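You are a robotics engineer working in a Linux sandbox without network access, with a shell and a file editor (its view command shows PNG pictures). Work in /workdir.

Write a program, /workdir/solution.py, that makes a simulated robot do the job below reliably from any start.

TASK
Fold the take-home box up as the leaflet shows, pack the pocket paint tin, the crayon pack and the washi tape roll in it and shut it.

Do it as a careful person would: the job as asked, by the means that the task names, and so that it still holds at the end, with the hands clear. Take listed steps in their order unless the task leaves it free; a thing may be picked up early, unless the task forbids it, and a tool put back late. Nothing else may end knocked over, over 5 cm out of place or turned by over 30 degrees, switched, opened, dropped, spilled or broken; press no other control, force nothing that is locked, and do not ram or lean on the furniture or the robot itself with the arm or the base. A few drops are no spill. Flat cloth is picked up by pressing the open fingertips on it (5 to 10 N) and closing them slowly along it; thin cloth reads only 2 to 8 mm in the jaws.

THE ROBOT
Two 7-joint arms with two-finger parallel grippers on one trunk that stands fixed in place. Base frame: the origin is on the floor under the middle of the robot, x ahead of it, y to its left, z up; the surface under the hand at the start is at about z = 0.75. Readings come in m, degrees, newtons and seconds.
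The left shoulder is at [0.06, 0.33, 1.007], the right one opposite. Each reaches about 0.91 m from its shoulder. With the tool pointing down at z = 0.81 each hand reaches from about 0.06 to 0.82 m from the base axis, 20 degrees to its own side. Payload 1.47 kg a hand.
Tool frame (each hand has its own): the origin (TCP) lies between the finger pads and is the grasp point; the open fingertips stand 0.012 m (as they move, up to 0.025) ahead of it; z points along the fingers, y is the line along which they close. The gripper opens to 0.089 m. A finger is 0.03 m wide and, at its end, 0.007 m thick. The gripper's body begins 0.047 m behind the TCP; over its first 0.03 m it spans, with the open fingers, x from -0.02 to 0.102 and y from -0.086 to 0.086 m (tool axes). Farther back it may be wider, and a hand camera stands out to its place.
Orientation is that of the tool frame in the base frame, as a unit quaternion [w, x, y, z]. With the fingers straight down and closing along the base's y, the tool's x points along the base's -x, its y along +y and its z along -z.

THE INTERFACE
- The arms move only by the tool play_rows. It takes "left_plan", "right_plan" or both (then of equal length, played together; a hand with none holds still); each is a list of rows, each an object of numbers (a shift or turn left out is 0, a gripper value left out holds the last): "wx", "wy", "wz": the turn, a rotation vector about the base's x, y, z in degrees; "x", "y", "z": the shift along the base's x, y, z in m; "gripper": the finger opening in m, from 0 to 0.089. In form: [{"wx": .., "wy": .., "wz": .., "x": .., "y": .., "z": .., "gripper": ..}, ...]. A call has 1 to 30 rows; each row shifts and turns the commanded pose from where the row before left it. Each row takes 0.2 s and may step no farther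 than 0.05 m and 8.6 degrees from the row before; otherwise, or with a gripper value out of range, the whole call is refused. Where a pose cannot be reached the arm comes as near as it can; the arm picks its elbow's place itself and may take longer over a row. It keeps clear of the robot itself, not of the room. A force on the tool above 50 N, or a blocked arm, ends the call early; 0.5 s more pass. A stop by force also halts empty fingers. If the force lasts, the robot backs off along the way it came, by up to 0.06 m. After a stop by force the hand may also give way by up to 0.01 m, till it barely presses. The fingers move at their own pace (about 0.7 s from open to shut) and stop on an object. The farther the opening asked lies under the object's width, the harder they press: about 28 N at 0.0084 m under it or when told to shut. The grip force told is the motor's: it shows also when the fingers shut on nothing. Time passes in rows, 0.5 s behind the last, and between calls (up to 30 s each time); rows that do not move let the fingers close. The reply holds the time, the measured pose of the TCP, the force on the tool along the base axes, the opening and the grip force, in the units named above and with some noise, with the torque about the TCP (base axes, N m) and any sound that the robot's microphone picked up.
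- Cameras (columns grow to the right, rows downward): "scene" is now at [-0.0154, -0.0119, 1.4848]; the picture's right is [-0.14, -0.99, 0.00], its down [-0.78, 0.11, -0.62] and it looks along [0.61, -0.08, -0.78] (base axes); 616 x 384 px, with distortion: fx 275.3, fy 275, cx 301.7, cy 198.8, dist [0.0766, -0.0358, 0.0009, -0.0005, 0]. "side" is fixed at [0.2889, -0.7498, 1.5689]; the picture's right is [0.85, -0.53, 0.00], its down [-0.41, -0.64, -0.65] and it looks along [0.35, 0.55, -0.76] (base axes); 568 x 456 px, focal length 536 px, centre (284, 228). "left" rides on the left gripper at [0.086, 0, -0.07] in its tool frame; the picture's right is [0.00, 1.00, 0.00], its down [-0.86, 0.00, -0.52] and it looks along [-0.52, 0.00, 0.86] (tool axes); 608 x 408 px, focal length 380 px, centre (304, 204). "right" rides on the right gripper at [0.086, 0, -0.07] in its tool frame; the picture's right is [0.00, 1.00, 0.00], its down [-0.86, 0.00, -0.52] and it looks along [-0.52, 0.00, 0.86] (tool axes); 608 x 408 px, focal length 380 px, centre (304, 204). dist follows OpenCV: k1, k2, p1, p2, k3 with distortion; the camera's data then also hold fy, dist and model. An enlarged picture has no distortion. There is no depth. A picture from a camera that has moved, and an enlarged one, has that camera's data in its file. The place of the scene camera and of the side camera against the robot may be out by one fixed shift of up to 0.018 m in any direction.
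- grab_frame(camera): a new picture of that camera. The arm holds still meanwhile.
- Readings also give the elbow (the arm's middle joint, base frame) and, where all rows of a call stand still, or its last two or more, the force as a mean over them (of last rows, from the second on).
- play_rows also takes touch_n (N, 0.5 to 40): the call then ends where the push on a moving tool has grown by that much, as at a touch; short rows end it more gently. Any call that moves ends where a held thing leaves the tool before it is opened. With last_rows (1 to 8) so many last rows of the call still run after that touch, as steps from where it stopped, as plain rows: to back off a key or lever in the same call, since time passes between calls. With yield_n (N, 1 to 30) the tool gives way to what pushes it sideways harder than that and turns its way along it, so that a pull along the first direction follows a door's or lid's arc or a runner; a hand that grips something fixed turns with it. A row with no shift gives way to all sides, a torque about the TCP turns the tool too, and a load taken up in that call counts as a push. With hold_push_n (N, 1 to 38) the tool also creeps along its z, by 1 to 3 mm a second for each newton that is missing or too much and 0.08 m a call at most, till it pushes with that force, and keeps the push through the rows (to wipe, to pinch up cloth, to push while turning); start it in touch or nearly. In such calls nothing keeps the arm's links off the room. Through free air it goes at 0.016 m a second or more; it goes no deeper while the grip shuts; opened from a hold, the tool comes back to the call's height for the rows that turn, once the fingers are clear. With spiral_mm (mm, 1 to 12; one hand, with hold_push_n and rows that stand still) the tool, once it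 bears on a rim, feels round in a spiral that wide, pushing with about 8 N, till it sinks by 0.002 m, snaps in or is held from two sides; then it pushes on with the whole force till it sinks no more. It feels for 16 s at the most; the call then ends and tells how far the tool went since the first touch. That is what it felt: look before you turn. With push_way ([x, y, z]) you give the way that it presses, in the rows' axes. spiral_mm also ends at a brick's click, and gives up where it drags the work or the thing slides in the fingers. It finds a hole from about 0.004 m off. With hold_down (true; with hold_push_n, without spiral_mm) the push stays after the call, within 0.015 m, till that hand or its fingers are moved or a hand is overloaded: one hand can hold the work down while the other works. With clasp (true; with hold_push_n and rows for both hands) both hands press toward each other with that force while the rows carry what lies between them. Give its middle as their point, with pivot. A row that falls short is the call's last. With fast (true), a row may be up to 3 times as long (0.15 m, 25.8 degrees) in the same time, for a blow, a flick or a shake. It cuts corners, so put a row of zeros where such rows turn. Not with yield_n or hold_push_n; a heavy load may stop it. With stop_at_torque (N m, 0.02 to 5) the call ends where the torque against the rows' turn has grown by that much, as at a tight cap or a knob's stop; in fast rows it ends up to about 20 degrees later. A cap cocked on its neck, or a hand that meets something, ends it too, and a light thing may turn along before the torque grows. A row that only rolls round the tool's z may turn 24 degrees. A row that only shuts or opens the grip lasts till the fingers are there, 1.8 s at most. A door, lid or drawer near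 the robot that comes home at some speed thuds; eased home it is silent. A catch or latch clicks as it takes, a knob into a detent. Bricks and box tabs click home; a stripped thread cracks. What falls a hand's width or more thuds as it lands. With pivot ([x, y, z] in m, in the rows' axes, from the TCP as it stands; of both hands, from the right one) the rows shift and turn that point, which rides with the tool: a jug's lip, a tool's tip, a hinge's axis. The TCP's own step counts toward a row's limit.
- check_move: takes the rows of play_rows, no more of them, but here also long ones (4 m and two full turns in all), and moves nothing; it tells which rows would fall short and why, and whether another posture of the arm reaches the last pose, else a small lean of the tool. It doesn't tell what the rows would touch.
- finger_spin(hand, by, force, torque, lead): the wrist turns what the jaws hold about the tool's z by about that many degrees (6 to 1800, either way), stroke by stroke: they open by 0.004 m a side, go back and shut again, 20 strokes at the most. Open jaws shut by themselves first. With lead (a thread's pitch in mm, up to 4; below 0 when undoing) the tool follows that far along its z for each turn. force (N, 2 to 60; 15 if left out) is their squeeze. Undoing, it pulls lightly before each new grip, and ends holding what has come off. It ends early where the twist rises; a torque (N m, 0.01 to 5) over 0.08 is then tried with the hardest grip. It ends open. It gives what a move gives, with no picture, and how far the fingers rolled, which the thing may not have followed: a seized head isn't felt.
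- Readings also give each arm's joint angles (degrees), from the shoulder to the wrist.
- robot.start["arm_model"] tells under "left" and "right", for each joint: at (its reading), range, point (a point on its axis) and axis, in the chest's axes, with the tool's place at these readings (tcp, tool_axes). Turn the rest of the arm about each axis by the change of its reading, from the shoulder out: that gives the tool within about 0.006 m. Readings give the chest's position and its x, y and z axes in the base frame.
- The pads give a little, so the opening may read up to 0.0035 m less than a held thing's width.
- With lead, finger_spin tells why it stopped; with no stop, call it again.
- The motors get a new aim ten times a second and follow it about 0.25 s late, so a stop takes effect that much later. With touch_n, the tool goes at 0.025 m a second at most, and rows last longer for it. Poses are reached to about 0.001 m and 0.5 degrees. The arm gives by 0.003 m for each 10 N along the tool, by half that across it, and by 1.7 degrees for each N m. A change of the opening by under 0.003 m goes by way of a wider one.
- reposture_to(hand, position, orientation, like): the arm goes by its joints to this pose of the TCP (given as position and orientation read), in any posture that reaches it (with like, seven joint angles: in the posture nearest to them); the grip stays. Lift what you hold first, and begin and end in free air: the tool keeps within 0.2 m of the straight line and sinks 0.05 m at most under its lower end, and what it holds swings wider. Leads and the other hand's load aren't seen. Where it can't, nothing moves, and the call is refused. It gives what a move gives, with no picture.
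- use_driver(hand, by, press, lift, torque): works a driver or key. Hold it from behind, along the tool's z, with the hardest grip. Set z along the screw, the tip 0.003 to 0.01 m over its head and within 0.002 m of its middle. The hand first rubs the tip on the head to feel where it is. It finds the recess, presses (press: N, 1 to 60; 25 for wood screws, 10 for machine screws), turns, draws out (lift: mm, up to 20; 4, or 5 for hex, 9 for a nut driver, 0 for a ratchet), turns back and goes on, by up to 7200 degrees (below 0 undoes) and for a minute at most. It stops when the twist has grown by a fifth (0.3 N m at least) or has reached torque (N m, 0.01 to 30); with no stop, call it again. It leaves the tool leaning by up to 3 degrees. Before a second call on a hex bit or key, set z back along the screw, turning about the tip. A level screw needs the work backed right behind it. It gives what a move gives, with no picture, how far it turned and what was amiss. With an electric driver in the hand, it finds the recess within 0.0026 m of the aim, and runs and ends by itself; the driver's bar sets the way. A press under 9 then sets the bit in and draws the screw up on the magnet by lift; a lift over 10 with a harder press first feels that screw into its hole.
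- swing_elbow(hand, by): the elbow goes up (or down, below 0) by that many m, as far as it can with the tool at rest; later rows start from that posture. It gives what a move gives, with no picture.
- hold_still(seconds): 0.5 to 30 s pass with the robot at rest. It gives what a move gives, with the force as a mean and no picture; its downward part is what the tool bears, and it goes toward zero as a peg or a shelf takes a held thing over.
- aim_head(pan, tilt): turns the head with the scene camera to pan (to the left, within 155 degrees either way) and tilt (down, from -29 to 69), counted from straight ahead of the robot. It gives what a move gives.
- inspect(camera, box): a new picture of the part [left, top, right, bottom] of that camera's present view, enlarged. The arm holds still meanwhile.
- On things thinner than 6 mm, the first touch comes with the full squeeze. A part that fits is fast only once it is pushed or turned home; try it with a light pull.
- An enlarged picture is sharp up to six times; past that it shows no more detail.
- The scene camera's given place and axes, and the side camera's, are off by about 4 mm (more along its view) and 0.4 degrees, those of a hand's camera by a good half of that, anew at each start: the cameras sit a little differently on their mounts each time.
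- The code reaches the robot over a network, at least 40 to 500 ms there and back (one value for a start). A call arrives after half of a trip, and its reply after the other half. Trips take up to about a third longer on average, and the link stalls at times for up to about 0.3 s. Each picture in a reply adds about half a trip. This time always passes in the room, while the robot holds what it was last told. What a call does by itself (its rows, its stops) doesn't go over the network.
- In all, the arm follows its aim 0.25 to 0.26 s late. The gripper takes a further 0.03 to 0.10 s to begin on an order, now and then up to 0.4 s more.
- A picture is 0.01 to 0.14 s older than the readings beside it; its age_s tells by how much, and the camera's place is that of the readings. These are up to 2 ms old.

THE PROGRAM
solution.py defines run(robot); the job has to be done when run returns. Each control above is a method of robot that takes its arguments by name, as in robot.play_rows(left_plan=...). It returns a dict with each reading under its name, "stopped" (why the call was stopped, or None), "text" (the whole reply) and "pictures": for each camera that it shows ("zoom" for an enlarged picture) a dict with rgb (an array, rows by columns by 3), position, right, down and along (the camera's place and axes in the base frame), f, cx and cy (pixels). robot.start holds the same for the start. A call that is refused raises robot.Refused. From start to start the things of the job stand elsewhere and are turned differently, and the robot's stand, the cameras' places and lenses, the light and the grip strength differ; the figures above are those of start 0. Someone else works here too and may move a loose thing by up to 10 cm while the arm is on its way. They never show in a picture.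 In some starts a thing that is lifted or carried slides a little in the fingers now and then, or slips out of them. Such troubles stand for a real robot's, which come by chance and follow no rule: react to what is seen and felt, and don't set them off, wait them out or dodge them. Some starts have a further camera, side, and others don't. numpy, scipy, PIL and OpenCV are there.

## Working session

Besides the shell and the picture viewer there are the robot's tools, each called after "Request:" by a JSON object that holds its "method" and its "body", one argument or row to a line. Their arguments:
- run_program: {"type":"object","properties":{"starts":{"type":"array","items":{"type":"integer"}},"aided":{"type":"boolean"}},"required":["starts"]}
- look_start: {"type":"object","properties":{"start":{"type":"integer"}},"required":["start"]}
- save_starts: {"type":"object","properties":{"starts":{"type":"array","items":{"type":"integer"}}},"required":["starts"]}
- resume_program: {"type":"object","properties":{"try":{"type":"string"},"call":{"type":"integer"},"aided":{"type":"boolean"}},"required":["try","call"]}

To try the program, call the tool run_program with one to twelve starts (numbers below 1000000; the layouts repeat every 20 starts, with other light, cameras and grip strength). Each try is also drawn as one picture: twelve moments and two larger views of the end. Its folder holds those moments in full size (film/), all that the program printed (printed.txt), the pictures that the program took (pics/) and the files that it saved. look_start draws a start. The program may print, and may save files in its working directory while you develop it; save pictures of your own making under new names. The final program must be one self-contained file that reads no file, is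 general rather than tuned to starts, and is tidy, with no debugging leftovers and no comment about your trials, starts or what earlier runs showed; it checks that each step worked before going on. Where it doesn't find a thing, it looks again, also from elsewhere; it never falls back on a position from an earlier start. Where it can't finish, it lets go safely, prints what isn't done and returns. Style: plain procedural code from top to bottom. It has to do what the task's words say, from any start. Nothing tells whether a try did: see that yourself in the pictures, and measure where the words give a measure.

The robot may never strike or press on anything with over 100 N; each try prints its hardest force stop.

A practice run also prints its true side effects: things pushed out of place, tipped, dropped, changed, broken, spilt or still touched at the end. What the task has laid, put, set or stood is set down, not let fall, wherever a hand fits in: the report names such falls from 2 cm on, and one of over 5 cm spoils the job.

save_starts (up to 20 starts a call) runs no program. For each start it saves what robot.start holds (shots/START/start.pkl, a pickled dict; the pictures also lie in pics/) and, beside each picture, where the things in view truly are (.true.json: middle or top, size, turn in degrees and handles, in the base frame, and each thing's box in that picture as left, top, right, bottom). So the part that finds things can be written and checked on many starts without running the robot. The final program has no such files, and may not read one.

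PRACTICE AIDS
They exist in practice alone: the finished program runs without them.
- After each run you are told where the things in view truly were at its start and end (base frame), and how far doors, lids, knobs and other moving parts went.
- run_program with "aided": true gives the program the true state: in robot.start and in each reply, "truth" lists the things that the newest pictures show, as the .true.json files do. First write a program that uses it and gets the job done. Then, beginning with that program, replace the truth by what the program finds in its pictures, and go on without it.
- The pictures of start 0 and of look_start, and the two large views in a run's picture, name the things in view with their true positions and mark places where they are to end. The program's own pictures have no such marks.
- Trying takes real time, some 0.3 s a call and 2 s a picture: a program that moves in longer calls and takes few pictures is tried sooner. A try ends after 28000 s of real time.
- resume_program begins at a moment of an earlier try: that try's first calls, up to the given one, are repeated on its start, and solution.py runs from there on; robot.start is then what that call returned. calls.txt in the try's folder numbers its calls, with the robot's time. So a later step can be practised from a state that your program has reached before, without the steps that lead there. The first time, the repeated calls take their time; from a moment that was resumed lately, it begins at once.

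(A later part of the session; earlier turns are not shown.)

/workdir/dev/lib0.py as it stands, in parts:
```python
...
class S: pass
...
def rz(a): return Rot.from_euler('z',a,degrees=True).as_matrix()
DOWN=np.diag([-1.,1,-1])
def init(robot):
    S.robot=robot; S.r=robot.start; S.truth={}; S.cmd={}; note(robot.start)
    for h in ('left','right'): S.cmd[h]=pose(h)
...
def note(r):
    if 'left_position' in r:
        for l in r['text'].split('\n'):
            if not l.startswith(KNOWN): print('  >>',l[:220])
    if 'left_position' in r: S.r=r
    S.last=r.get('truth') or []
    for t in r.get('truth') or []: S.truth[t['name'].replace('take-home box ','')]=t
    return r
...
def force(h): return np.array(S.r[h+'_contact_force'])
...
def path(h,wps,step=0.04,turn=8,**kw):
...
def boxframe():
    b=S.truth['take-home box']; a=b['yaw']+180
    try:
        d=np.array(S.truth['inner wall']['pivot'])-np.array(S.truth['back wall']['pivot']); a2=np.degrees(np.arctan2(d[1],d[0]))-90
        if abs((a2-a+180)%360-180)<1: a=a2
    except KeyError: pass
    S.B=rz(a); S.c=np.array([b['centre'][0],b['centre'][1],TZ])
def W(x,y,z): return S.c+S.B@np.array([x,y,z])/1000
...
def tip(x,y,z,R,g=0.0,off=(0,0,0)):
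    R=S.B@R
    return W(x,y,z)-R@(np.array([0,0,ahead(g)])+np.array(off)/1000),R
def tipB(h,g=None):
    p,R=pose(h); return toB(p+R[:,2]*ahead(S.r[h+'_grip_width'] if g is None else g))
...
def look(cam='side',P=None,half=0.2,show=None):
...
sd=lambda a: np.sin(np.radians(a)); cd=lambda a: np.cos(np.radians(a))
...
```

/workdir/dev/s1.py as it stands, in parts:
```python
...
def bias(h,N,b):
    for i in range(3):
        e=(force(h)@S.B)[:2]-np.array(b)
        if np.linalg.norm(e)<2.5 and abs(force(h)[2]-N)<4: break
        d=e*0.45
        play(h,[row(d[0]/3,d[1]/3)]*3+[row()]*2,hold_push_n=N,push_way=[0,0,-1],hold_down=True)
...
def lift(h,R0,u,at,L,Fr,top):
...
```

Request:
{"method": "run_program", "body": {
  "starts": [17],
  "aided": true
}}

```text
start 17: the program ran to its end; ended at 163 s after 97 calls; force stops 0; side effects: kit box is still touched; picture: runs/024_start17/film.png
truly, at the start (base frame, m): take-home box middle [0.426, -0.091, 0.751], turned -176.0 degrees; pocket paint tin middle [0.6, 0.184, 0.759], turned 176.0 degrees; take-home box inside top [0.426, -0.093, 0.753], turned -176.0 degrees; crayon pack middle [0.458, 0.234, 0.759], turned 96.0 degrees; washi tape roll middle [0.328, 0.152, 0.759], turned -96.0 degrees; take-home box left side middle [0.534, -0.083, 0.751], turned to -0.0 degrees (shut 90.0, open 0.0); take-home box back wall middle [0.434, -0.204, 0.751], turned to -0.0 degrees (shut 90.0, open 0.0); take-home box front wall middle [0.418, 0.022, 0.751], turned to -0.0 degrees (shut 90.0, open 0.0); take-home box right side middle [0.318, -0.098, 0.751], turned to -0.0 degrees (shut 90.0, open 0.0); take-home box left back ear middle [0.542, -0.196, 0.751], turned to 0.0 degrees (shut 90.0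, open 0.0); take-home box left front ear middle [0.526, 0.029, 0.751], turned to -0.0 degrees (shut 90.0, open 0.0); take-home box wall top middle [0.416, 0.052, 0.751], turned to -0.0 degrees (shut 90.0, open 0.0); take-home box right back ear middle [0.326, -0.211, 0.751], turned to 0.0 degrees (shut 90.0, open 0.0); take-home box inner wall middle [0.414, 0.081, 0.751], turned to -0.0 degrees (shut 90.0, open 0.0); take-home box right front ear middle [0.311, 0.014, 0.751], turned to -0.0 degrees (shut 90.0, open 0.0); box leaflet middle [0.721, -0.187, 0.883], turned -88.0 degrees
truly, at the end (base frame, m): take-home box middle [0.438, -0.082, 0.751], turned -168.0 degrees; pocket paint tin middle [0.6, 0.184, 0.759], turned 176.0 degrees; take-home box inside top [0.438, -0.083, 0.753], turned -168.0 degrees; crayon pack middle [0.458, 0.234, 0.759], turned 96.0 degrees; washi tape roll middle [0.328, 0.152, 0.759], turned -96.0 degrees; take-home box left back ear middle [0.51, -0.157, 0.781], turned to 80.1 degrees (shut 90.0, open 0.0); take-home box back wall middle [0.46, -0.193, 0.751], turned to 0.1 degrees (shut 90.0, open 0.0); take-home box right back ear middle [0.401, -0.179, 0.78], turned to 80.6 degrees (shut 90.0, open 0.0); take-home box left side middle [0.52, -0.065, 0.778], turned to 83.9 degrees (shut 90.0, open 0.0); take-home box right side middle [0.355, -0.099, 0.778], turned to 84.8 degrees (shut 90.0, open 0.0); take-home box left front ear middle [0.474, 0.016, 0.781], turned to 80.6 degrees (shut 90.0, open 0.0); take-home box front wall middle [0.415, 0.029, 0.752], turned to 0.1 degrees (shut 90.0, open 0.0); take-home box right front ear middle [0.366, -0.006, 0.781], turned to 79.9 degrees (shut 90.0, open 0.0); take-home box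 wall top middle [0.409, 0.059, 0.752], turned to -0.0 degrees (shut 90.0, open 0.0); take-home box inner wall middle [0.403, 0.087, 0.752], turned to -0.0 degrees (shut 90.0, open 0.0); take-home box lid middle [0.482, -0.298, 0.752], turned to -0.1 degrees (shut 90.0, open 0.0)
truly, parts that move: take-home box left side turns from 90 (shut) to 0 (open) degrees: -0 at the start, -0 to 158 on the way, 83.9 at the end; take-home box back wall turns from 90 (shut) to 0 (open) degrees: -0 at the start, -0 to 0.2 on the way, 0.1 at the end; take-home box front wall turns from 90 (shut) to 0 (open) degrees: -0 at the start, -0 to 0.1 on the way, 0.1 at the end; take-home box right side turns from 90 (shut) to 0 (open) degrees: -0 at the start, -0 to 158.6 on the way, 84.8 at the end; take-home box left back ear turns from 90 (shut) to 0 (open) degrees: 0 at the start, -64.5 to 153.1 on the way, 80.1 at the end; take-home box left front ear turns from 90 (shut) to 0 (open) degrees: -0 at the start, -64.6 to 152 on the way, 80.6 at the end; take-home box wall top turns from 90 (shut) to 0 (open) degrees: -0 at the start, -0 to -0 on the way, -0 at the end; take-home box right back ear turns from 90 (shut) to 0 (open) degrees: 0 at the start, -69.2 to 151.9 on the way, 80.6 at the end
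edge -0.4 [-6.8  0.3  3. ]
lift [-135.2   33.8   37.2] F [-14.6  -3.    7.1]  {'right side': 43.2} [0.427, -0.092, 0.751] -176.0 0
down [-38.1 -38.8  30.8] F [-7.3 -1.9 14.3]  {'right side': 147.0, 'right back ear': -27.4, 'right front ear': -27.4} [0.439, -0.084, 0.751] -169.0 0
rest 77.0
down [-29.5 -38.5  24.2] F [ 3.8 -0.8 16.8]  {'right side': 158.6, 'right back ear': -69.2, 'right front ear': -69.3} [0.439, -0.085, 0.751] -169.0 0
rest 85.5
edge 0.3 [3.9 0.7 2.2]
lift [137.7  32.9  35.5] F [14.7 -2.   7. ]  {'left side': 40.7, 'right side': 85.5, 'right back ear': -33.1, 'right front ear': -33.1} [0.438, -0.085, 0.751] -169.0 0
down [ 41.1 -39.9  34.1] F [-2.4 -1.4 17.3]  {'left side': 144.1, 'right side': 85.5, 'left back ear': -19.4, 'left front ear': -19.4, 'right back ear': -33.1, 'right front ear': -33.1} [0.437, -0.086, 0.751] -170.0 0
rest 77.6
down [ 36.7 -39.6  27.9] F [-18.6  -4.1  35.4]  {'left side': 158.0, 'right side': 85.5, 'left back ear': -64.5, 'left front ear': -64.6, 'right back ear': -33.1, 'right front ear': -33.1} [0.437, -0.085, 0.751] -170.0 0
rest 85.7
swept 128.5 STOP right stopped in row 3 (right hand): the held thing left the tool; the commanded pose is now the measured one
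pinched 0.0267 151.7 rest 80.9
 {'left side': 85.5, 'right side': 83.7, 'left back ear': -35.9, 'left front ear': -35.9, 'right back ear': 80.9, 'right front ear': -33.0} [0.438, -0.086, 0.751] -169.0 0
swept 127.5 pinched 0.0266 152.8 rest 80.3
 {'left side': 85.3, 'right side': 83.7, 'left back ear': 80.3, 'left front ear': -35.8, 'right back ear': 80.8, 'right front ear': -33.0} [0.438, -0.087, 0.751] -170.0 0
swept 128.2 STOP left stopped in row 3 (left hand): the held thing left the tool; the commanded pose is now the measured one
pinched 0.0285 149.5 rest 80.1
 {'left side': 85.2, 'right side': 84.8, 'left back ear': 80.3, 'left front ear': -35.8, 'right back ear': 80.7, 'right front ear': 80.1} [0.438, -0.085, 0.751] -170.0 0
swept 126.6 STOP left stopped in row 3 (left hand): the held thing left the tool; the commanded pose is now the measured one
pinched 0.0277 148.9 rest 80.6
 {'left side': 83.9, 'right side': 84.8, 'left back ear': 80.1, 'left front ear': 80.6, 'right back ear': 80.6, 'right front ear': 79.9} [0.438, -0.082, 0.751] -168.0 0
```

```bash
cd /workdir; ls; ls dev; cat dev/lib0.py; cat dev/s1.py; cat dev/t.py
```

```text
dev
pics
runs
shots
solution.py
start0
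e1.py
e2.py
e3.py
e4.py
e5.py
e6.py
e7.py
e8.py
fitc.py
lib0.py
mont.py
rect.py
s1.py
t.py
top.py
import numpy as np, time, json, pickle
from scipy.spatial.transform import Rotation as Rot
from PIL import Image
np.set_printoptions(precision=4, suppress=True, linewidth=200)
class S: pass
def q2R(q): return Rot.from_quat([q[1],q[2],q[3],q[0]]).as_matrix()
def R2q(R):
    q=Rot.from_matrix(R).as_quat(); return [float(q[3]),float(q[0]),float(q[1]),float(q[2])]
def rx(a): return Rot.from_euler('x',a,degrees=True).as_matrix()
def ry(a): return Rot.from_euler('y',a,degrees=True).as_matrix()
def rz(a): return Rot.from_euler('z',a,degrees=True).as_matrix()
DOWN=np.diag([-1.,1,-1])
def init(robot):
    S.robot=robot; S.r=robot.start; S.truth={}; S.cmd={}; note(robot.start)
    for h in ('left','right'): S.cmd[h]=pose(h)
KNOWN=('t:','left_','right_','chest','head pan','left joints allow','right joints allow','taken','enlarged','stopped in','stops so far')
def note(r):
    if 'left_position' in r:
        for l in r['text'].split('\n'):
            if not l.startswith(KNOWN): print('  >>',l[:220])
    if 'left_position' in r: S.r=r
    S.last=r.get('truth') or []
    for t in r.get('truth') or []: S.truth[t['name'].replace('take-home box ','')]=t
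    return r
def pose(h): return np.array(S.r[h+'_position']), q2R(S.r[h+'_orientation'])
def force(h): return np.array(S.r[h+'_contact_force'])
def rows_to(p0,R0,p1,R1,step=0.04,turn=8,n=None):
    w=Rot.from_matrix(R1@R0.T).as_rotvec(degrees=True); d=p1-p0
    n=n or max(1,int(np.ceil(max(np.linalg.norm(d)/step,np.linalg.norm(w)/turn))))
    return [dict(x=d[0]/n,y=d[1]/n,z=d[2]/n,wx=w[0]/n,wy=w[1]/n,wz=w[2]/n) for _ in range(n)]
def path(h,wps,step=0.04,turn=8,**kw):
    p,R=S.cmd[h]; rows=[]
    for w in wps:
        p1=np.array(w[0],float); R1=R if len(w)<2 or w[1] is None else w[1]
        rs=rows_to(p,R,p1,R1,step,turn)
        if len(w)>2 and w[2] is not None: rs[0]['gripper']=w[2]
        rows+=rs; p,R=p1,R1
    for i in range(0,len(rows),30):
        r=note(S.robot.play_rows(**{h+'_plan':rows[i:i+30]},**kw))
        if r['stopped']:
            ('as much as was asked' in r['stopped']) or print('STOP',h,r['stopped'][:200]); S.cmd={k:pose(k) for k in S.cmd}; return r
    S.cmd[h]=(p,R)
    if not kw: logc(h)
    if 'hold_push_n' in kw or 'yield_n' in kw: S.cmd[h]=pose(h)
    return r
def go(h,p,R=None,g=None,**kw): return path(h,[(p,R,g)],**kw)
def grip(h,g): return note(S.robot.play_rows(**{h+'_plan':[dict(gripper=g)]}))
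def rep(h,s=''):
    p,R=pose(h); print(s,h,'t',S.r['t'],'p',p,'err',(p-S.cmd[h][0])*1000,'F',force(h),'g',S.r[h+'_grip_width'])
TZ=0.75
def boxframe():
    b=S.truth['take-home box']; a=b['yaw']+180
    try:
        d=np.array(S.truth['inner wall']['pivot'])-np.array(S.truth['back wall']['pivot']); a2=np.degrees(np.arctan2(d[1],d[0]))-90
        if abs((a2-a+180)%360-180)<1: a=a2
    except KeyError: pass
    S.B=rz(a); S.c=np.array([b['centre'][0],b['centre'][1],TZ])
def W(x,y,z): return S.c+S.B@np.array([x,y,z])/1000
def toB(p): return (np.array(p)-S.c)@S.B*1000
def ahead(g):
    y=0.035465-(0.0889-g)/2
    return 0.012+np.sqrt(0.055**2-y*y)-0.04204
def tip(x,y,z,R,g=0.0,off=(0,0,0)):
    R=S.B@R
    return W(x,y,z)-R@(np.array([0,0,ahead(g)])+np.array(off)/1000),R
def tipB(h,g=None):
    p,R=pose(h); return toB(p+R[:,2]*ahead(S.r[h+'_grip_width'] if g is None else g))
def rp(h,s=''):
    print(s,h,'tip',tipB(h).round(1),'z',(pose(h)[1][:,2]@S.B).round(2),'F',(force(h)@S.B).round(1),'g',S.r[h+'_grip_width'],S.r[h+'_gripper_force'])
def look(cam='side',P=None,half=0.2,show=None):
    if P is None: P=W(0,-20,20)
    d=S.robot.start['pictures'].get(cam) if cam=='side' else None
    if d is None: d=note(S.robot.grab_frame(camera=cam))['pictures'][cam]
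    v=np.array(P)-d['position']
    z=v@d['along']; u=d['cx']+d['f']*(v@d['right'])/z; w=d['cy']+d['f']*(v@d['down'])/z; s=half*d['f']/z
    H,Wd=d['rgb'].shape[:2]; k=Wd/H
    r=note(S.robot.inspect(camera=cam,box=[max(0,int(u-s*k)),max(0,int(w-s)),min(Wd,int(u+s*k)),min(H,int(w+s))]))
    return r
def angles(s=''):
    print(s,{n:t['now'] for n,t in S.truth.items() if 'now' in t and abs(t['now'])>0.5},S.truth['take-home box']['centre'],S.truth['take-home box']['yaw'],S.truth['take-home box']['tilt'])
def vB(*v): return [float(x) for x in S.B@np.array(v,float)]
def row(x=0,y=0,z=0):
    d=S.B@np.array([x,y,z])/1000; return dict(x=d[0],y=d[1],z=d[2])
def play(h,rows,**kw):
    r=note(S.robot.play_rows(**{h+'_plan':rows},**kw)); S.cmd[h]=pose(h)
    if r['stopped'] and 'as much as was asked' not in r['stopped']: print('STOP',r['stopped'][:200])
    return r
sd=lambda a: np.sin(np.radians(a)); cd=lambda a: np.cos(np.radians(a))

def camto(h,pos,target,roll=0):
    a=np.array(target)-np.array(pos); a/=np.linalg.norm(a)
    r=np.cross(a,[0,0,1.]); r/=np.linalg.norm(r); d=np.cross(a,r)
    C=np.stack([r,d,a],1)@rz(roll)
    T=np.array([[0,1,0],[-0.8554,0,-0.518],[-0.518,0,0.8554]]).T
    R=C@np.linalg.inv(T); R=Rot.from_matrix(R).as_matrix()
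    return np.array(pos)-R@np.array([0.086,0,-0.07]),R
def path2(wps,step=0.04,turn=8,**kw):
    cur={h:S.cmd[h] for h in S.cmd}; rows={h:[] for h in S.cmd}
    for w in wps:
        n=max(len(rows_to(*cur[h],w[h][0],w[h][1],step,turn)) for h in w)
        for h in cur:
            t=w.get(h,cur[h]); rs=rows_to(*cur[h],t[0],t[1],n=n)
            if len(t)>2: rs[0]['gripper']=t[2]
            rows[h]+=rs; cur[h]=t[:2]
    for i in range(0,len(rows['left']),30):
        r=note(S.robot.play_rows(left_plan=rows['left'][i:i+30],right_plan=rows['right'][i:i+30],**kw))
        if r['stopped']:
            ('as much as was asked' in r['stopped']) or print('STOP',r['stopped'][:200]); S.cmd={h:pose(h) for h in cur}; return r
    S.cmd=cur
    if not kw: logc('left'); logc('right')
    return r
def go2(l,r,**kw): return path2([{'left':l,'right':r}],**kw)

def logc(h):
    with open('comp.jsonl','a') as f:
        f.write(json.dumps(dict(h=h,q=list(S.r[h+'_joint angles']),cp=S.cmd[h][0].tolist(),cR=S.cmd[h][1].tolist(),p=pose(h)[0].tolist(),R=pose(h)[1].tolist(),F=force(h).tolist(),T=list(S.r[h+'_wrist_torque'])))+'\n')

def spin(h,a):
    n=int(np.ceil(abs(a)/22)); p,R=S.cmd[h]
    note(S.robot.play_rows(**{h+'_plan':[dict(zip(('wx','wy','wz'),-R[:,2]*a/n))]*n})); S.cmd[h]=(p,R@rz(-a))
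KJ=np.array([550,780,1200,2000,260,220,70.])
def comp(h):
    m=S.robot.start['arm_model'][h]; q=S.r[h+'_joint angles']; Pn=np.array(m['point']); A=np.array(m['axis']); t=np.array(m['tcp'])+0.024*np.array(m['tool_axes'])[2]
    for j in range(7):
        R=Rot.from_rotvec(A[j]*np.radians(q[j]-m['at'][j])).as_matrix()
        t=Pn[j]+R@(t-Pn[j]); Pn[j+1:]=Pn[j]+(Pn[j+1:]-Pn[j])@R.T; A[j+1:]=A[j+1:]@R.T
    J=np.cross(A,t-Pn).T
    return S.B.T@(J/KJ@J.T)@S.B*1000
NAME={-1:'right',1:'left'}
def hold(h,x,y,N=28,lean=25):
    R=rx(-lean if h=='left' else lean)@DOWN
    path(h,[tip(x,y,90,R),tip(x,y,10,R)]); go(h,*tip(x,y,-3,R),touch_n=3)
    play(h,[row()]*3,hold_push_n=N,push_way=[0,0,-1],hold_down=True)
def bias(h,N,b):
    for i in range(3):
        e=(force(h)@S.B)[:2]-np.array(b)
        if np.linalg.norm(e)<2.5 and abs(force(h)[2]-N)<4: break
        d=e*0.45
        play(h,[row(d[0]/3,d[1]/3)]*3+[row()]*2,hold_push_n=N,push_way=[0,0,-1],hold_down=True)
def unhold(h,up=110):
    p,R=pose(h); S.cmd[h]=(p,R); go(h,p+[0,0,up/1000])
def park(h): go(h,*tip(0,170 if h=='left' else -170,150,DOWN))
def see(name):
    look()
    if name not in [t['name'].replace('take-home box ','') for t in S.last]: note(S.robot.grab_frame(camera='scene'))
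    if name not in [t['name'].replace('take-home box ','') for t in S.last]: print('unseen',name)
    return S.truth[name]['now']
def st(h,txt):
    print(txt,tipB(h).round(1),'F',(force(h)@S.B).round(1),end=' '); look(); angles()
def edgepose(R0,u,at,r,z,t=2):
    u=np.array([u[0],u[1],0.]); R=Rot.from_rotvec(np.cross(u,[0,0,1])*np.radians(t)).as_matrix()@R0
    q=np.array([at[0],at[1],0])+u*r
    return tip(q[0],q[1],z,R,0,(-15*np.sign(R0[:,0]@u),0,0))
def lift(h,R0,u,at,L,Fr,top):
    def E(r,z): return edgepose(R0,u,at,r,z)
    u3=np.array([u[0],u[1],0.])
    path(h,[E(L+9,90)+(0.0,),E(L+9,10)]); go(h,*E(L+9,-0.3),step=0.005); go(h,*E(L-3,-0.3),step=0.004)
    c=(tipB(h)[:2]-at)@u-15-L; C=comp(h); print('edge',c.round(1),(force(h)@S.B).round(1))
    def arc(a):
        Ft=200/L*min(1,a/14); F=u3*(Fr*cd(a)+Ft*sd(a))+[0,0,Fr*sd(a)-Ft*cd(a)]; p,R=E(c+L*cd(a),L*sd(a)-0.5)
        return p-S.B@C@F/1000,R
    path(h,[arc(0)],step=0.003)
    path(h,[arc(a) for a in np.linspace(0,top,8)[1:]],step=0.012); st(h,'lift')
    path(h,[E(L*cd(top)+18,L*sd(top)),E(L+9,L*sd(top)*0.6)],step=0.02)
def side(s):
    h='right'; u=np.array([s,0.])
    bias('left',28,(-s*7,0)); look(); boxframe()
    lift(h,DOWN,u,(s*81.4,35),53.4,15,42)
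    def E(x,z): return edgepose(DOWN,u,(0,-40),x,z)
    path(h,[E(143,25),E(143,5)])
    path(h,[E(x,z) for x,z in ((120,6),(105,15),(85,36),(55,40),(30,40))],step=0.008)
    z=24
    for i in range(3):
        path(h,[E(22,z)],step=0.005); st(h,'down')
        path(h,[E(30,45),E(60,58),E(100,70)],step=0.015)
        r=see(NAME[s]+' side'); print('rest',r)
        if r>84 or r<60: break
        z=max(12,z-(87-r)*1.5)
        path(h,[E(105,40),E(55,40),E(28,40)],step=0.01)
    path(h,[E(100,100),tip(s*100,-150,120,DOWN),tip(0,-170,120,DOWN)])
def ears(h,e):
    R=rz(90*e)@DOWN
    for s in (-1,1):
        look(); boxframe(); name=f"{NAME[s]} {'front' if e>0 else 'back'} ear"
        def A(x,y,z,g): return tip(s*(x+g*500),e*y,z,R,g)+(g,)
        g=0.05
        path(h,[A(60,150,110,g),A(150,110,110,g),A(150,110,22,g)])
        path(h,[A(90,122,22,g),A(60,122,22,g),A(36,110,22,g),A(34,53,22,g)],step=0.012)
        print('swept',see(name),end=' ')
        g=0.028
        path(h,[A(83-g*1000,53,22,g)],step=0.005)
        print('pinched',S.r[h+'_grip_width'],see(name),end=' ')
        g=0.05
        path(h,[A(34,53,22,g),A(34,105,22,g)],step=0.02); path(h,[A(34,105,110,g)])
        print('rest',see(name)); angles()
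def run(robot):
    init(robot); boxframe()
    go('right',*tip(0,-170,150,DOWN),g=0.0)
    go('left',*tip(0,120,150,DOWN),g=0.0)
    hold('left',0,50)
    side(-1); side(1)
    bias('left',14,(0,0))
    ears('right',-1)
    park('right'); unhold('left'); park('left'); look(); boxframe()
    go('right',*tip(0,-100,120,DOWN),g=0.0)
    hold('right',0,-40,14)
    ears('left',1)
```

```bash
cd /workdir; ls runs; ls runs/024_start17 runs/024_start17/film; cat dev/mont.py
```

```text
002_start0
003_start3
004_start5
005_start18
006_start18
007_start18
008_start18
009_start18
010_start18
011_start18
012_start18
013_start18
014_start18
015_start7
016_start7
017_start13
018_start7
019_start17
020_start17
021_start17
022_start17
023_start17
023_start7
024_start17
runs/024_start17:
calls.txt
comp.jsonl
film
film.png
pics
printed.txt
solution.py

runs/024_start17/film:
00_0s.png
01_12s.png
02_24s.png
03_46s.png
04_57s.png
05_72s.png
06_85s.png
07_97s.png
08_110s.png
09_131s.png
10_147s.png
11_163s.png
import sys
from PIL import Image, ImageDraw
out=sys.argv[1]; cols=int(sys.argv[2]); sc=float(sys.argv[3]); fs=sys.argv[4:]
ims=[Image.open(f).convert('RGB') for f in fs]
ims=[i.resize((int(i.width*sc),int(i.height*sc)),Image.LANCZOS) for i in ims]
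w=max(i.width for i in ims); h=max(i.height for i in ims)
W=Image.new('RGB',(w*cols,h*((len(ims)+cols-1)//cols)))
for k,i in enumerate(ims):
    ImageDraw.Draw(i).text((3,3),fs[k].split('/')[-1],fill=(255,255,0)); W.paste(i,((k%cols)*w,(k//cols)*h))
W.save(out)
```

View /workdir/runs/024_start17/film.png

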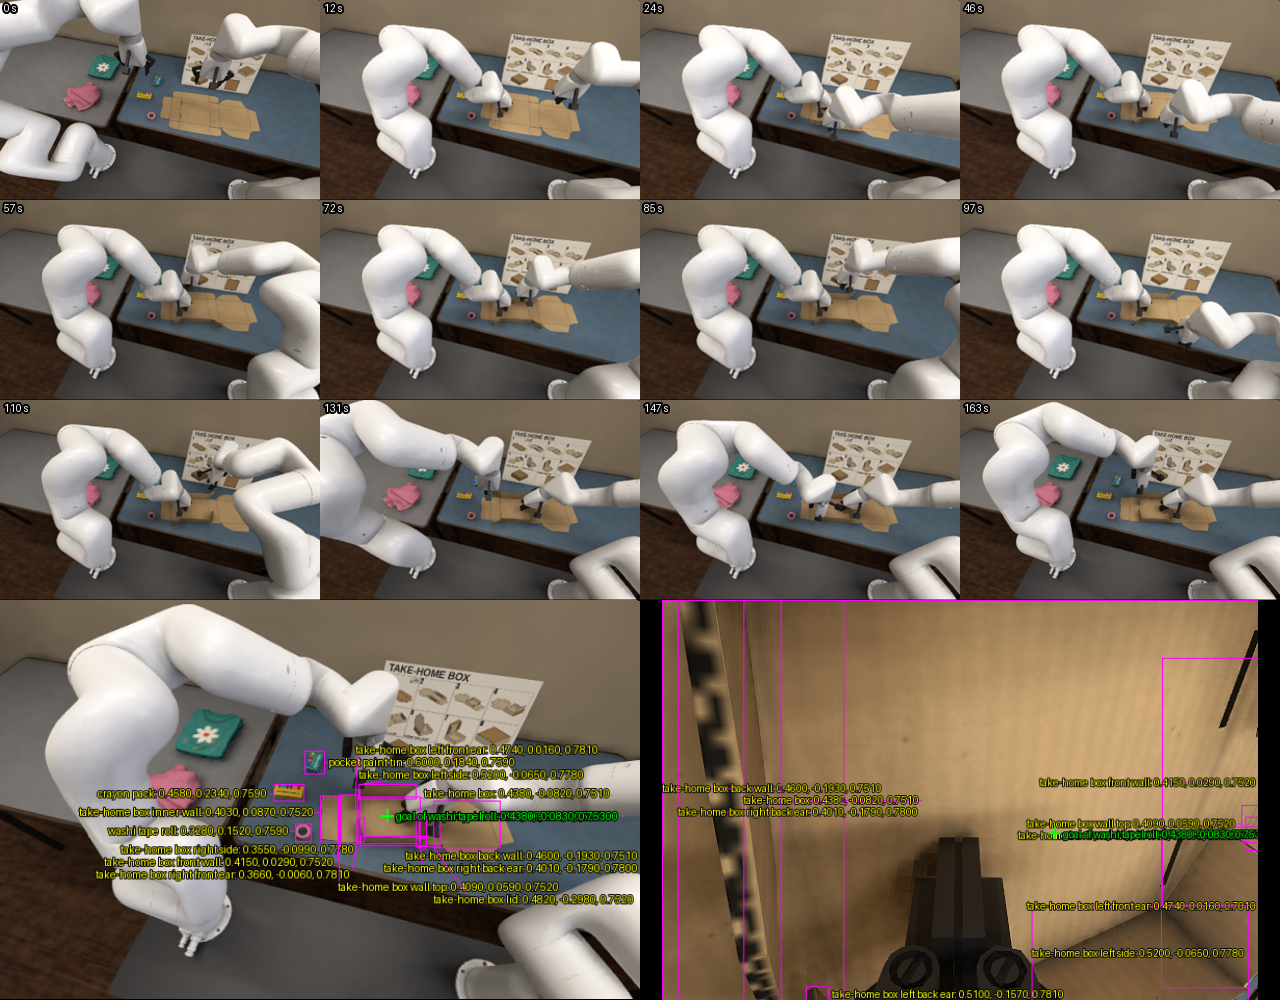

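View /workdir/pics/leaf.png

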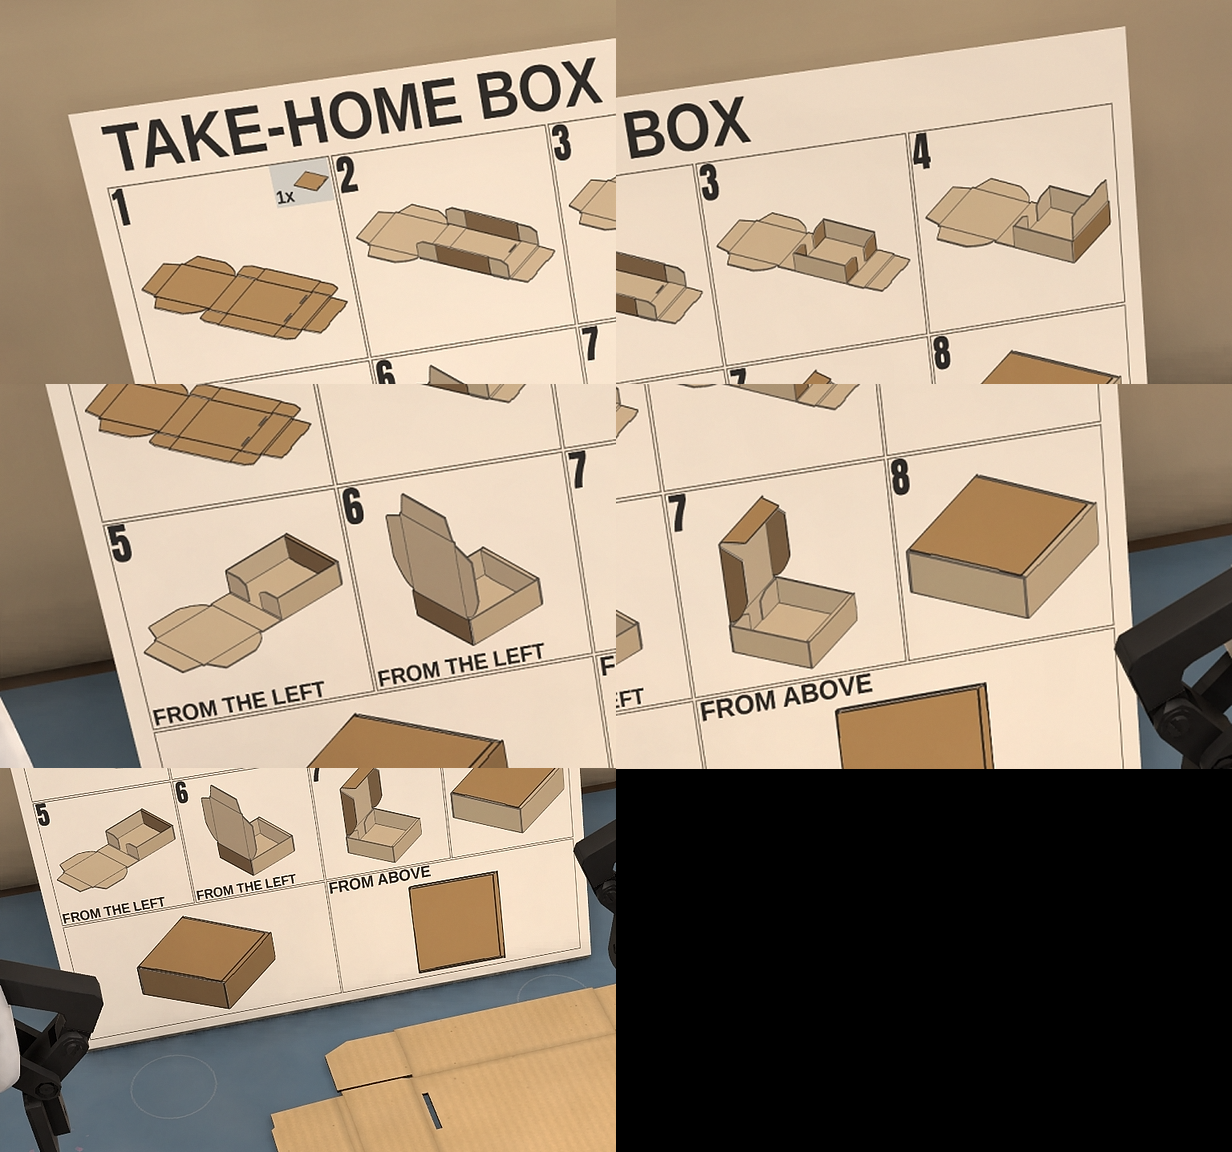

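```bash
cd /workdir; cat runs/024_start17/printed.txt | cut -c1-420 | tail -40; cat dev/rect.py
```

```text
edge -0.4 [-6.8  0.3  3. ]
lift [-135.2   33.8   37.2] F [-14.6  -3.    7.1]  {'right side': 43.2} [0.427, -0.092, 0.751] -176.0 0
down [-38.1 -38.8  30.8] F [-7.3 -1.9 14.3]  {'right side': 147.0, 'right back ear': -27.4, 'right front ear': -27.4} [0.439, -0.084, 0.751] -169.0 0
rest 77.0
down [-29.5 -38.5  24.2] F [ 3.8 -0.8 16.8]  {'right side': 158.6, 'right back ear': -69.2, 'right front ear': -69.3} [0.439, -0.085, 0.751] -169.0 0
rest 85.5
edge 0.3 [3.9 0.7 2.2]
lift [137.7  32.9  35.5] F [14.7 -2.   7. ]  {'left side': 40.7, 'right side': 85.5, 'right back ear': -33.1, 'right front ear': -33.1} [0.438, -0.085, 0.751] -169.0 0
down [ 41.1 -39.9  34.1] F [-2.4 -1.4 17.3]  {'left side': 144.1, 'right side': 85.5, 'left back ear': -19.4, 'left front ear': -19.4, 'right back ear': -33.1, 'right front ear': -33.1} [0.437, -0.086, 0.751] -170.0 0
rest 77.6
down [ 36.7 -39.6  27.9] F [-18.6  -4.1  35.4]  {'left side': 158.0, 'right side': 85.5, 'left back ear': -64.5, 'left front ear': -64.6, 'right back ear': -33.1, 'right front ear': -33.1} [0.437, -0.085, 0.751] -170.0 0
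rest 85.7
swept 128.5 STOP right stopped in row 3 (right hand): the held thing left the tool; the commanded pose is now the measured one
pinched 0.0267 151.7 rest 80.9
 {'left side': 85.5, 'right side': 83.7, 'left back ear': -35.9, 'left front ear': -35.9, 'right back ear': 80.9, 'right front ear': -33.0} [0.438, -0.086, 0.751] -169.0 0
swept 127.5 pinched 0.0266 152.8 rest 80.3
 {'left side': 85.3, 'right side': 83.7, 'left back ear': 80.3, 'left front ear': -35.8, 'right back ear': 80.8, 'right front ear': -33.0} [0.438, -0.087, 0.751] -170.0 0
swept 128.2 STOP left stopped in row 3 (left hand): the held thing left the tool; the commanded pose is now the measured one
pinched 0.0285 149.5 rest 80.1
 {'left side': 85.2, 'right side': 84.8, 'left back ear': 80.3, 'left front ear': -35.8, 'right back ear': 80.7, 'right front ear': 80.1} [0.438, -0.085, 0.751] -170.0 0
swept 126.6 STOP left stopped in row 3 (left hand): the held thing left the tool; the commanded pose is now the measured one
pinched 0.0277 148.9 rest 80.6
 {'left side': 83.9, 'right side': 84.8, 'left back ear': 80.1, 'left front ear': 80.6, 'right back ear': 80.6, 'right front ear': 79.9} [0.438, -0.082, 0.751] -168.0 0
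import numpy as np, json, cv2
from PIL import Image, ImageDraw
def load(p):
    d=json.load(open(p+'.json')); d['rgb']=np.array(Image.open(p+'.png').convert('RGB')); return d
def proj(d,P):
    v=P-np.array(d['position']); z=v@np.array(d['along']); x=v@np.array(d['right'])/z; y=v@np.array(d['down'])/z
    if 'dist' in d:
        k1,k2,p1,p2,k3=d['dist']; r=x*x+y*y; s=1+k1*r+k2*r*r+k3*r**3
        x,y=x*s+2*p1*x*y+p2*(r+2*x*x), y*s+p1*(r+2*y*y)+2*p2*x*y
    return np.stack([d['cx']+d['f']*x,d['cy']+d.get('fy',d['f'])*y],-1)
if __name__=='__main__':
    c=np.array([0.506,-0.105]); a=np.radians(8.4); R=np.array([[np.cos(a),-np.sin(a)],[np.sin(a),np.cos(a)]])
    s=4
    for name,(y0,y1) in (('002',(-0.11,0.22)),('005',(-0.37,-0.04))):
        d=load(f'runs/004_start5/pics/{name}_right')
        Y,X=np.meshgrid(np.arange(y0,y1,0.001/s),np.arange(-0.145,0.145,0.001/s))
        P=np.dstack([np.dstack([X,Y])@R.T+c,np.full(X.shape,0.753)])
        uv=(proj(d,P)-0.5).astype(np.float32)
        im=Image.fromarray(cv2.remap(d['rgb'],uv[...,0],uv[...,1],cv2.INTER_CUBIC)); D=ImageDraw.Draw(im,'RGBA')
        for y in range(int(y0*1000),int(y1*1000),10):
            D.line([((y-y0*1000)*s,0),((y-y0*1000)*s,2000)],fill=(255,0,0,60)); D.text(((y-y0*1000)*s,0),str(y),fill='white')
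        for x in range(-140,150,10):
            D.line([(0,(x+145)*s),(2000,(x+145)*s)],fill=(255,0,0,60)); D.text((0,(x+145)*s),str(x),fill='white')
        im.save(f'pics/r{name}.png')
```

```bash
cd /workdir; cat > dev/s2.py <<'EOF'
def short(s=''):
    k={'front wall':'A','wall top':'B','inner wall':'C','left side':'sF','right side':'sN','left front ear':'efF','right front ear':'efN','left back ear':'ebF','right back ear':'ebN','back wall':'bk','lid':'lid','left lid wing':'wF','right lid wing':'wN','lid flap':'fl'}
    seen=[t['name'].replace('take-home box ','') for t in S.last]
    b=S.truth['take-home box']
    print(s,' '.join(f"{v}={S.truth[n]['now']:.0f}" for n,v in k.items() if n in seen and abs(S.truth[n]['now'])>0.5),b['centre'],b['yaw'],b['tilt'])
def sh(h,txt,cam='scene'):
    print(txt,tipB(h).round(0),'F',(force(h)@S.B).round(0),'g',S.r[h+'_grip_width'],end=' ')
    look(cam,W(0,40,40),0.16); short()
def front():
    h='left'
    look(); boxframe()
    bias('right',24,(0,-3))
    lift(h,rz(90)@DOWN,np.array([0,1.]),(0,86.6),111.4,6,45)
    sh(h,'released')
    g=0.05
    def A(y,z,g=0.05): return tip(0,y+g*500,z,DOWN,g)+(g,)
    path(h,[A(225,70),A(215,25)])
    def arc(a): return A(86.6+111*cd(a)+5,111*sd(a)-18)
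    path(h,[arc(a) for a in (25,35,45,55,65)],step=0.012); sh(h,'65')
    path(h,[A(110,90),A(88,90)],step=0.012); sh(h,'90')
    path(h,[A(70,88),A(55,78)],step=0.008); sh(h,'roll1')
    path(h,[A(45,62)],step=0.008); sh(h,'roll2')
    path(h,[A(43,45)],step=0.005); sh(h,'roll3')
    path(h,[A(43,25)],step=0.005); sh(h,'roll4')
    for g in (0.035,0.025,0.018,0.012,0.006):
        path(h,[A(89-g*1000,20,g)],step=0.005); sh(h,'pinch')
    path(h,[A(70,20,0.03)],step=0.005); path(h,[A(70,100,0.03)]); sh(h,'end')
EOF
cat > dev/t.py <<'EOF'
def run(robot):
    init(robot); note(robot.grab_frame(camera='scene')); look(); boxframe()
    front()
EOF
cat dev/lib0.py dev/s1.py dev/s2.py dev/t.py > solution.py
```

```text
(no output)
```

Request:
{"method": "resume_program", "body": {
  "try": "024_start17",
  "call": 97,
  "aided": true
}}

```text
start 17: the program crashed; ended at 163 s after 1 calls; force stops 0; side effects: kit box is still touched; picture: runs/025_start17/film.png
truly, at the start (base frame, m): take-home box middle [0.426, -0.091, 0.751], turned -176.0 degrees; pocket paint tin middle [0.6, 0.184, 0.759], turned 176.0 degrees; take-home box inside top [0.426, -0.093, 0.753], turned -176.0 degrees; crayon pack middle [0.458, 0.234, 0.759], turned 96.0 degrees; washi tape roll middle [0.328, 0.152, 0.759], turned -96.0 degrees; take-home box left side middle [0.534, -0.083, 0.751], turned to -0.0 degrees (shut 90.0, open 0.0); take-home box back wall middle [0.434, -0.204, 0.751], turned to -0.0 degrees (shut 90.0, open 0.0); take-home box front wall middle [0.418, 0.022, 0.751], turned to -0.0 degrees (shut 90.0, open 0.0); take-home box right side middle [0.318, -0.098, 0.751], turned to -0.0 degrees (shut 90.0, open 0.0); take-home box left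 back ear middle [0.542, -0.196, 0.751], turned to 0.0 degrees (shut 90.0, open 0.0); take-home box left front ear middle [0.526, 0.029, 0.751], turned to -0.0 degrees (shut 90.0, open 0.0); take-home box wall top middle [0.416, 0.052, 0.751], turned to -0.0 degrees (shut 90.0, open 0.0); take-home box right back ear middle [0.326, -0.211, 0.751], turned to 0.0 degrees (shut 90.0, open 0.0); take-home box inner wall middle [0.414, 0.081, 0.751], turned to -0.0 degrees (shut 90.0, open 0.0); take-home box right front ear middle [0.311, 0.014, 0.751], turned to -0.0 degrees (shut 90.0, open 0.0); box leaflet middle [0.721, -0.187, 0.883], turned -88.0 degrees
truly, at the end (base frame, m): take-home box middle [0.438, -0.082, 0.751], turned -168.0 degrees; pocket paint tin middle [0.6, 0.184, 0.759], turned 176.0 degrees; take-home box inside top [0.438, -0.083, 0.753], turned -168.0 degrees; crayon pack middle [0.458, 0.234, 0.759], turned 96.0 degrees; washi tape roll middle [0.328, 0.152, 0.759], turned -96.0 degrees; take-home box left back ear middle [0.51, -0.157, 0.781], turned to 80.1 degrees (shut 90.0, open 0.0); take-home box back wall middle [0.46, -0.193, 0.751], turned to 0.1 degrees (shut 90.0, open 0.0); take-home box right back ear middle [0.401, -0.179, 0.78], turned to 80.6 degrees (shut 90.0, open 0.0); take-home box left side middle [0.52, -0.065, 0.778], turned to 83.9 degrees (shut 90.0, open 0.0); take-home box right side middle [0.355, -0.099, 0.778], turned to 84.8 degrees (shut 90.0, open 0.0); take-home box left front ear middle [0.474, 0.016, 0.781], turned to 80.6 degrees (shut 90.0, open 0.0); take-home box front wall middle [0.415, 0.029, 0.752], turned to 0.1 degrees (shut 90.0, open 0.0); take-home box right front ear middle [0.366, -0.006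, 0.781], turned to 79.9 degrees (shut 90.0, open 0.0); take-home box wall top middle [0.409, 0.059, 0.752], turned to -0.0 degrees (shut 90.0, open 0.0); take-home box inner wall middle [0.403, 0.087, 0.752], turned to -0.0 degrees (shut 90.0, open 0.0); take-home box lid middle [0.482, -0.298, 0.752], turned to -0.1 degrees (shut 90.0, open 0.0)
truly, parts that move: take-home box left side turns from 90 (shut) to 0 (open) degrees: -0 at the start, -0 to 158 on the way, 83.9 at the end; take-home box back wall turns from 90 (shut) to 0 (open) degrees: -0 at the start, -0 to 0.2 on the way, 0.1 at the end; take-home box front wall turns from 90 (shut) to 0 (open) degrees: -0 at the start, -0 to 0.1 on the way, 0.1 at the end; take-home box right side turns from 90 (shut) to 0 (open) degrees: -0 at the start, -0 to 158.6 on the way, 84.8 at the end; take-home box left back ear turns from 90 (shut) to 0 (open) degrees: 0 at the start, -64.5 to 153.1 on the way, 80.1 at the end; take-home box left front ear turns from 90 (shut) to 0 (open) degrees: -0 at the start, -64.6 to 152 on the way, 80.6 at the end; take-home box wall top turns from 90 (shut) to 0 (open) degrees: -0 at the start, -0 to -0 on the way, -0 at the end; take-home box right back ear turns from 90 (shut) to 0 (open) degrees: 0 at the start, -69.2 to 151.9 on the way, 80.6 at the end
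  >> 1.80 times; it has an f, cx and cy of its own
Traceback (most recent call last):
  File "solution.py", line 224, in run
    init(robot); note(robot.grab_frame(camera='scene')); look(); boxframe()
                                                         ~~~~^^
  File "solution.py", line 71, in look
    if P is None: P=W(0,-20,20)
                    ~^^^^^^^^^^
  File "solution.py", line 58, in W
    def W(x,y,z): return S.c+S.B@np.array([x,y,z])/1000
                         ^^^
AttributeError: type object 'S' has no attribute 'c'
```

```bash
cd /workdir; python - <<'EOF'
s=open('dev/lib0.py').read()
s=s.replace("""    d=S.robot.start['pictures'].get(cam) if cam=='side' else None
    if d is None: d=note(S.robot.grab_frame(camera=cam))['pictures'][cam]
""","""    d=CAMS.get(cam) or (S.robot.start.get('pictures') or {}).get(cam) if cam in ('side','scene') else None
    if d is None: d=CAMS[cam]=note(S.robot.grab_frame(camera=cam))['pictures'][cam]
""").replace("def look(","CAMS={}\ndef look(")
s=s.replace("'stops so far')","'stops so far','1.','2.','3.','4.','5.','6.')")
open('dev/lib0.py','w').write(s)
EOF
cat > dev/t.py <<'EOF'
def run(robot):
    init(robot); note(robot.grab_frame(camera='scene')); boxframe()
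    front()
EOF
cat dev/lib0.py dev/s1.py dev/s2.py dev/t.py > solution.py
```

```text
(no output)
```

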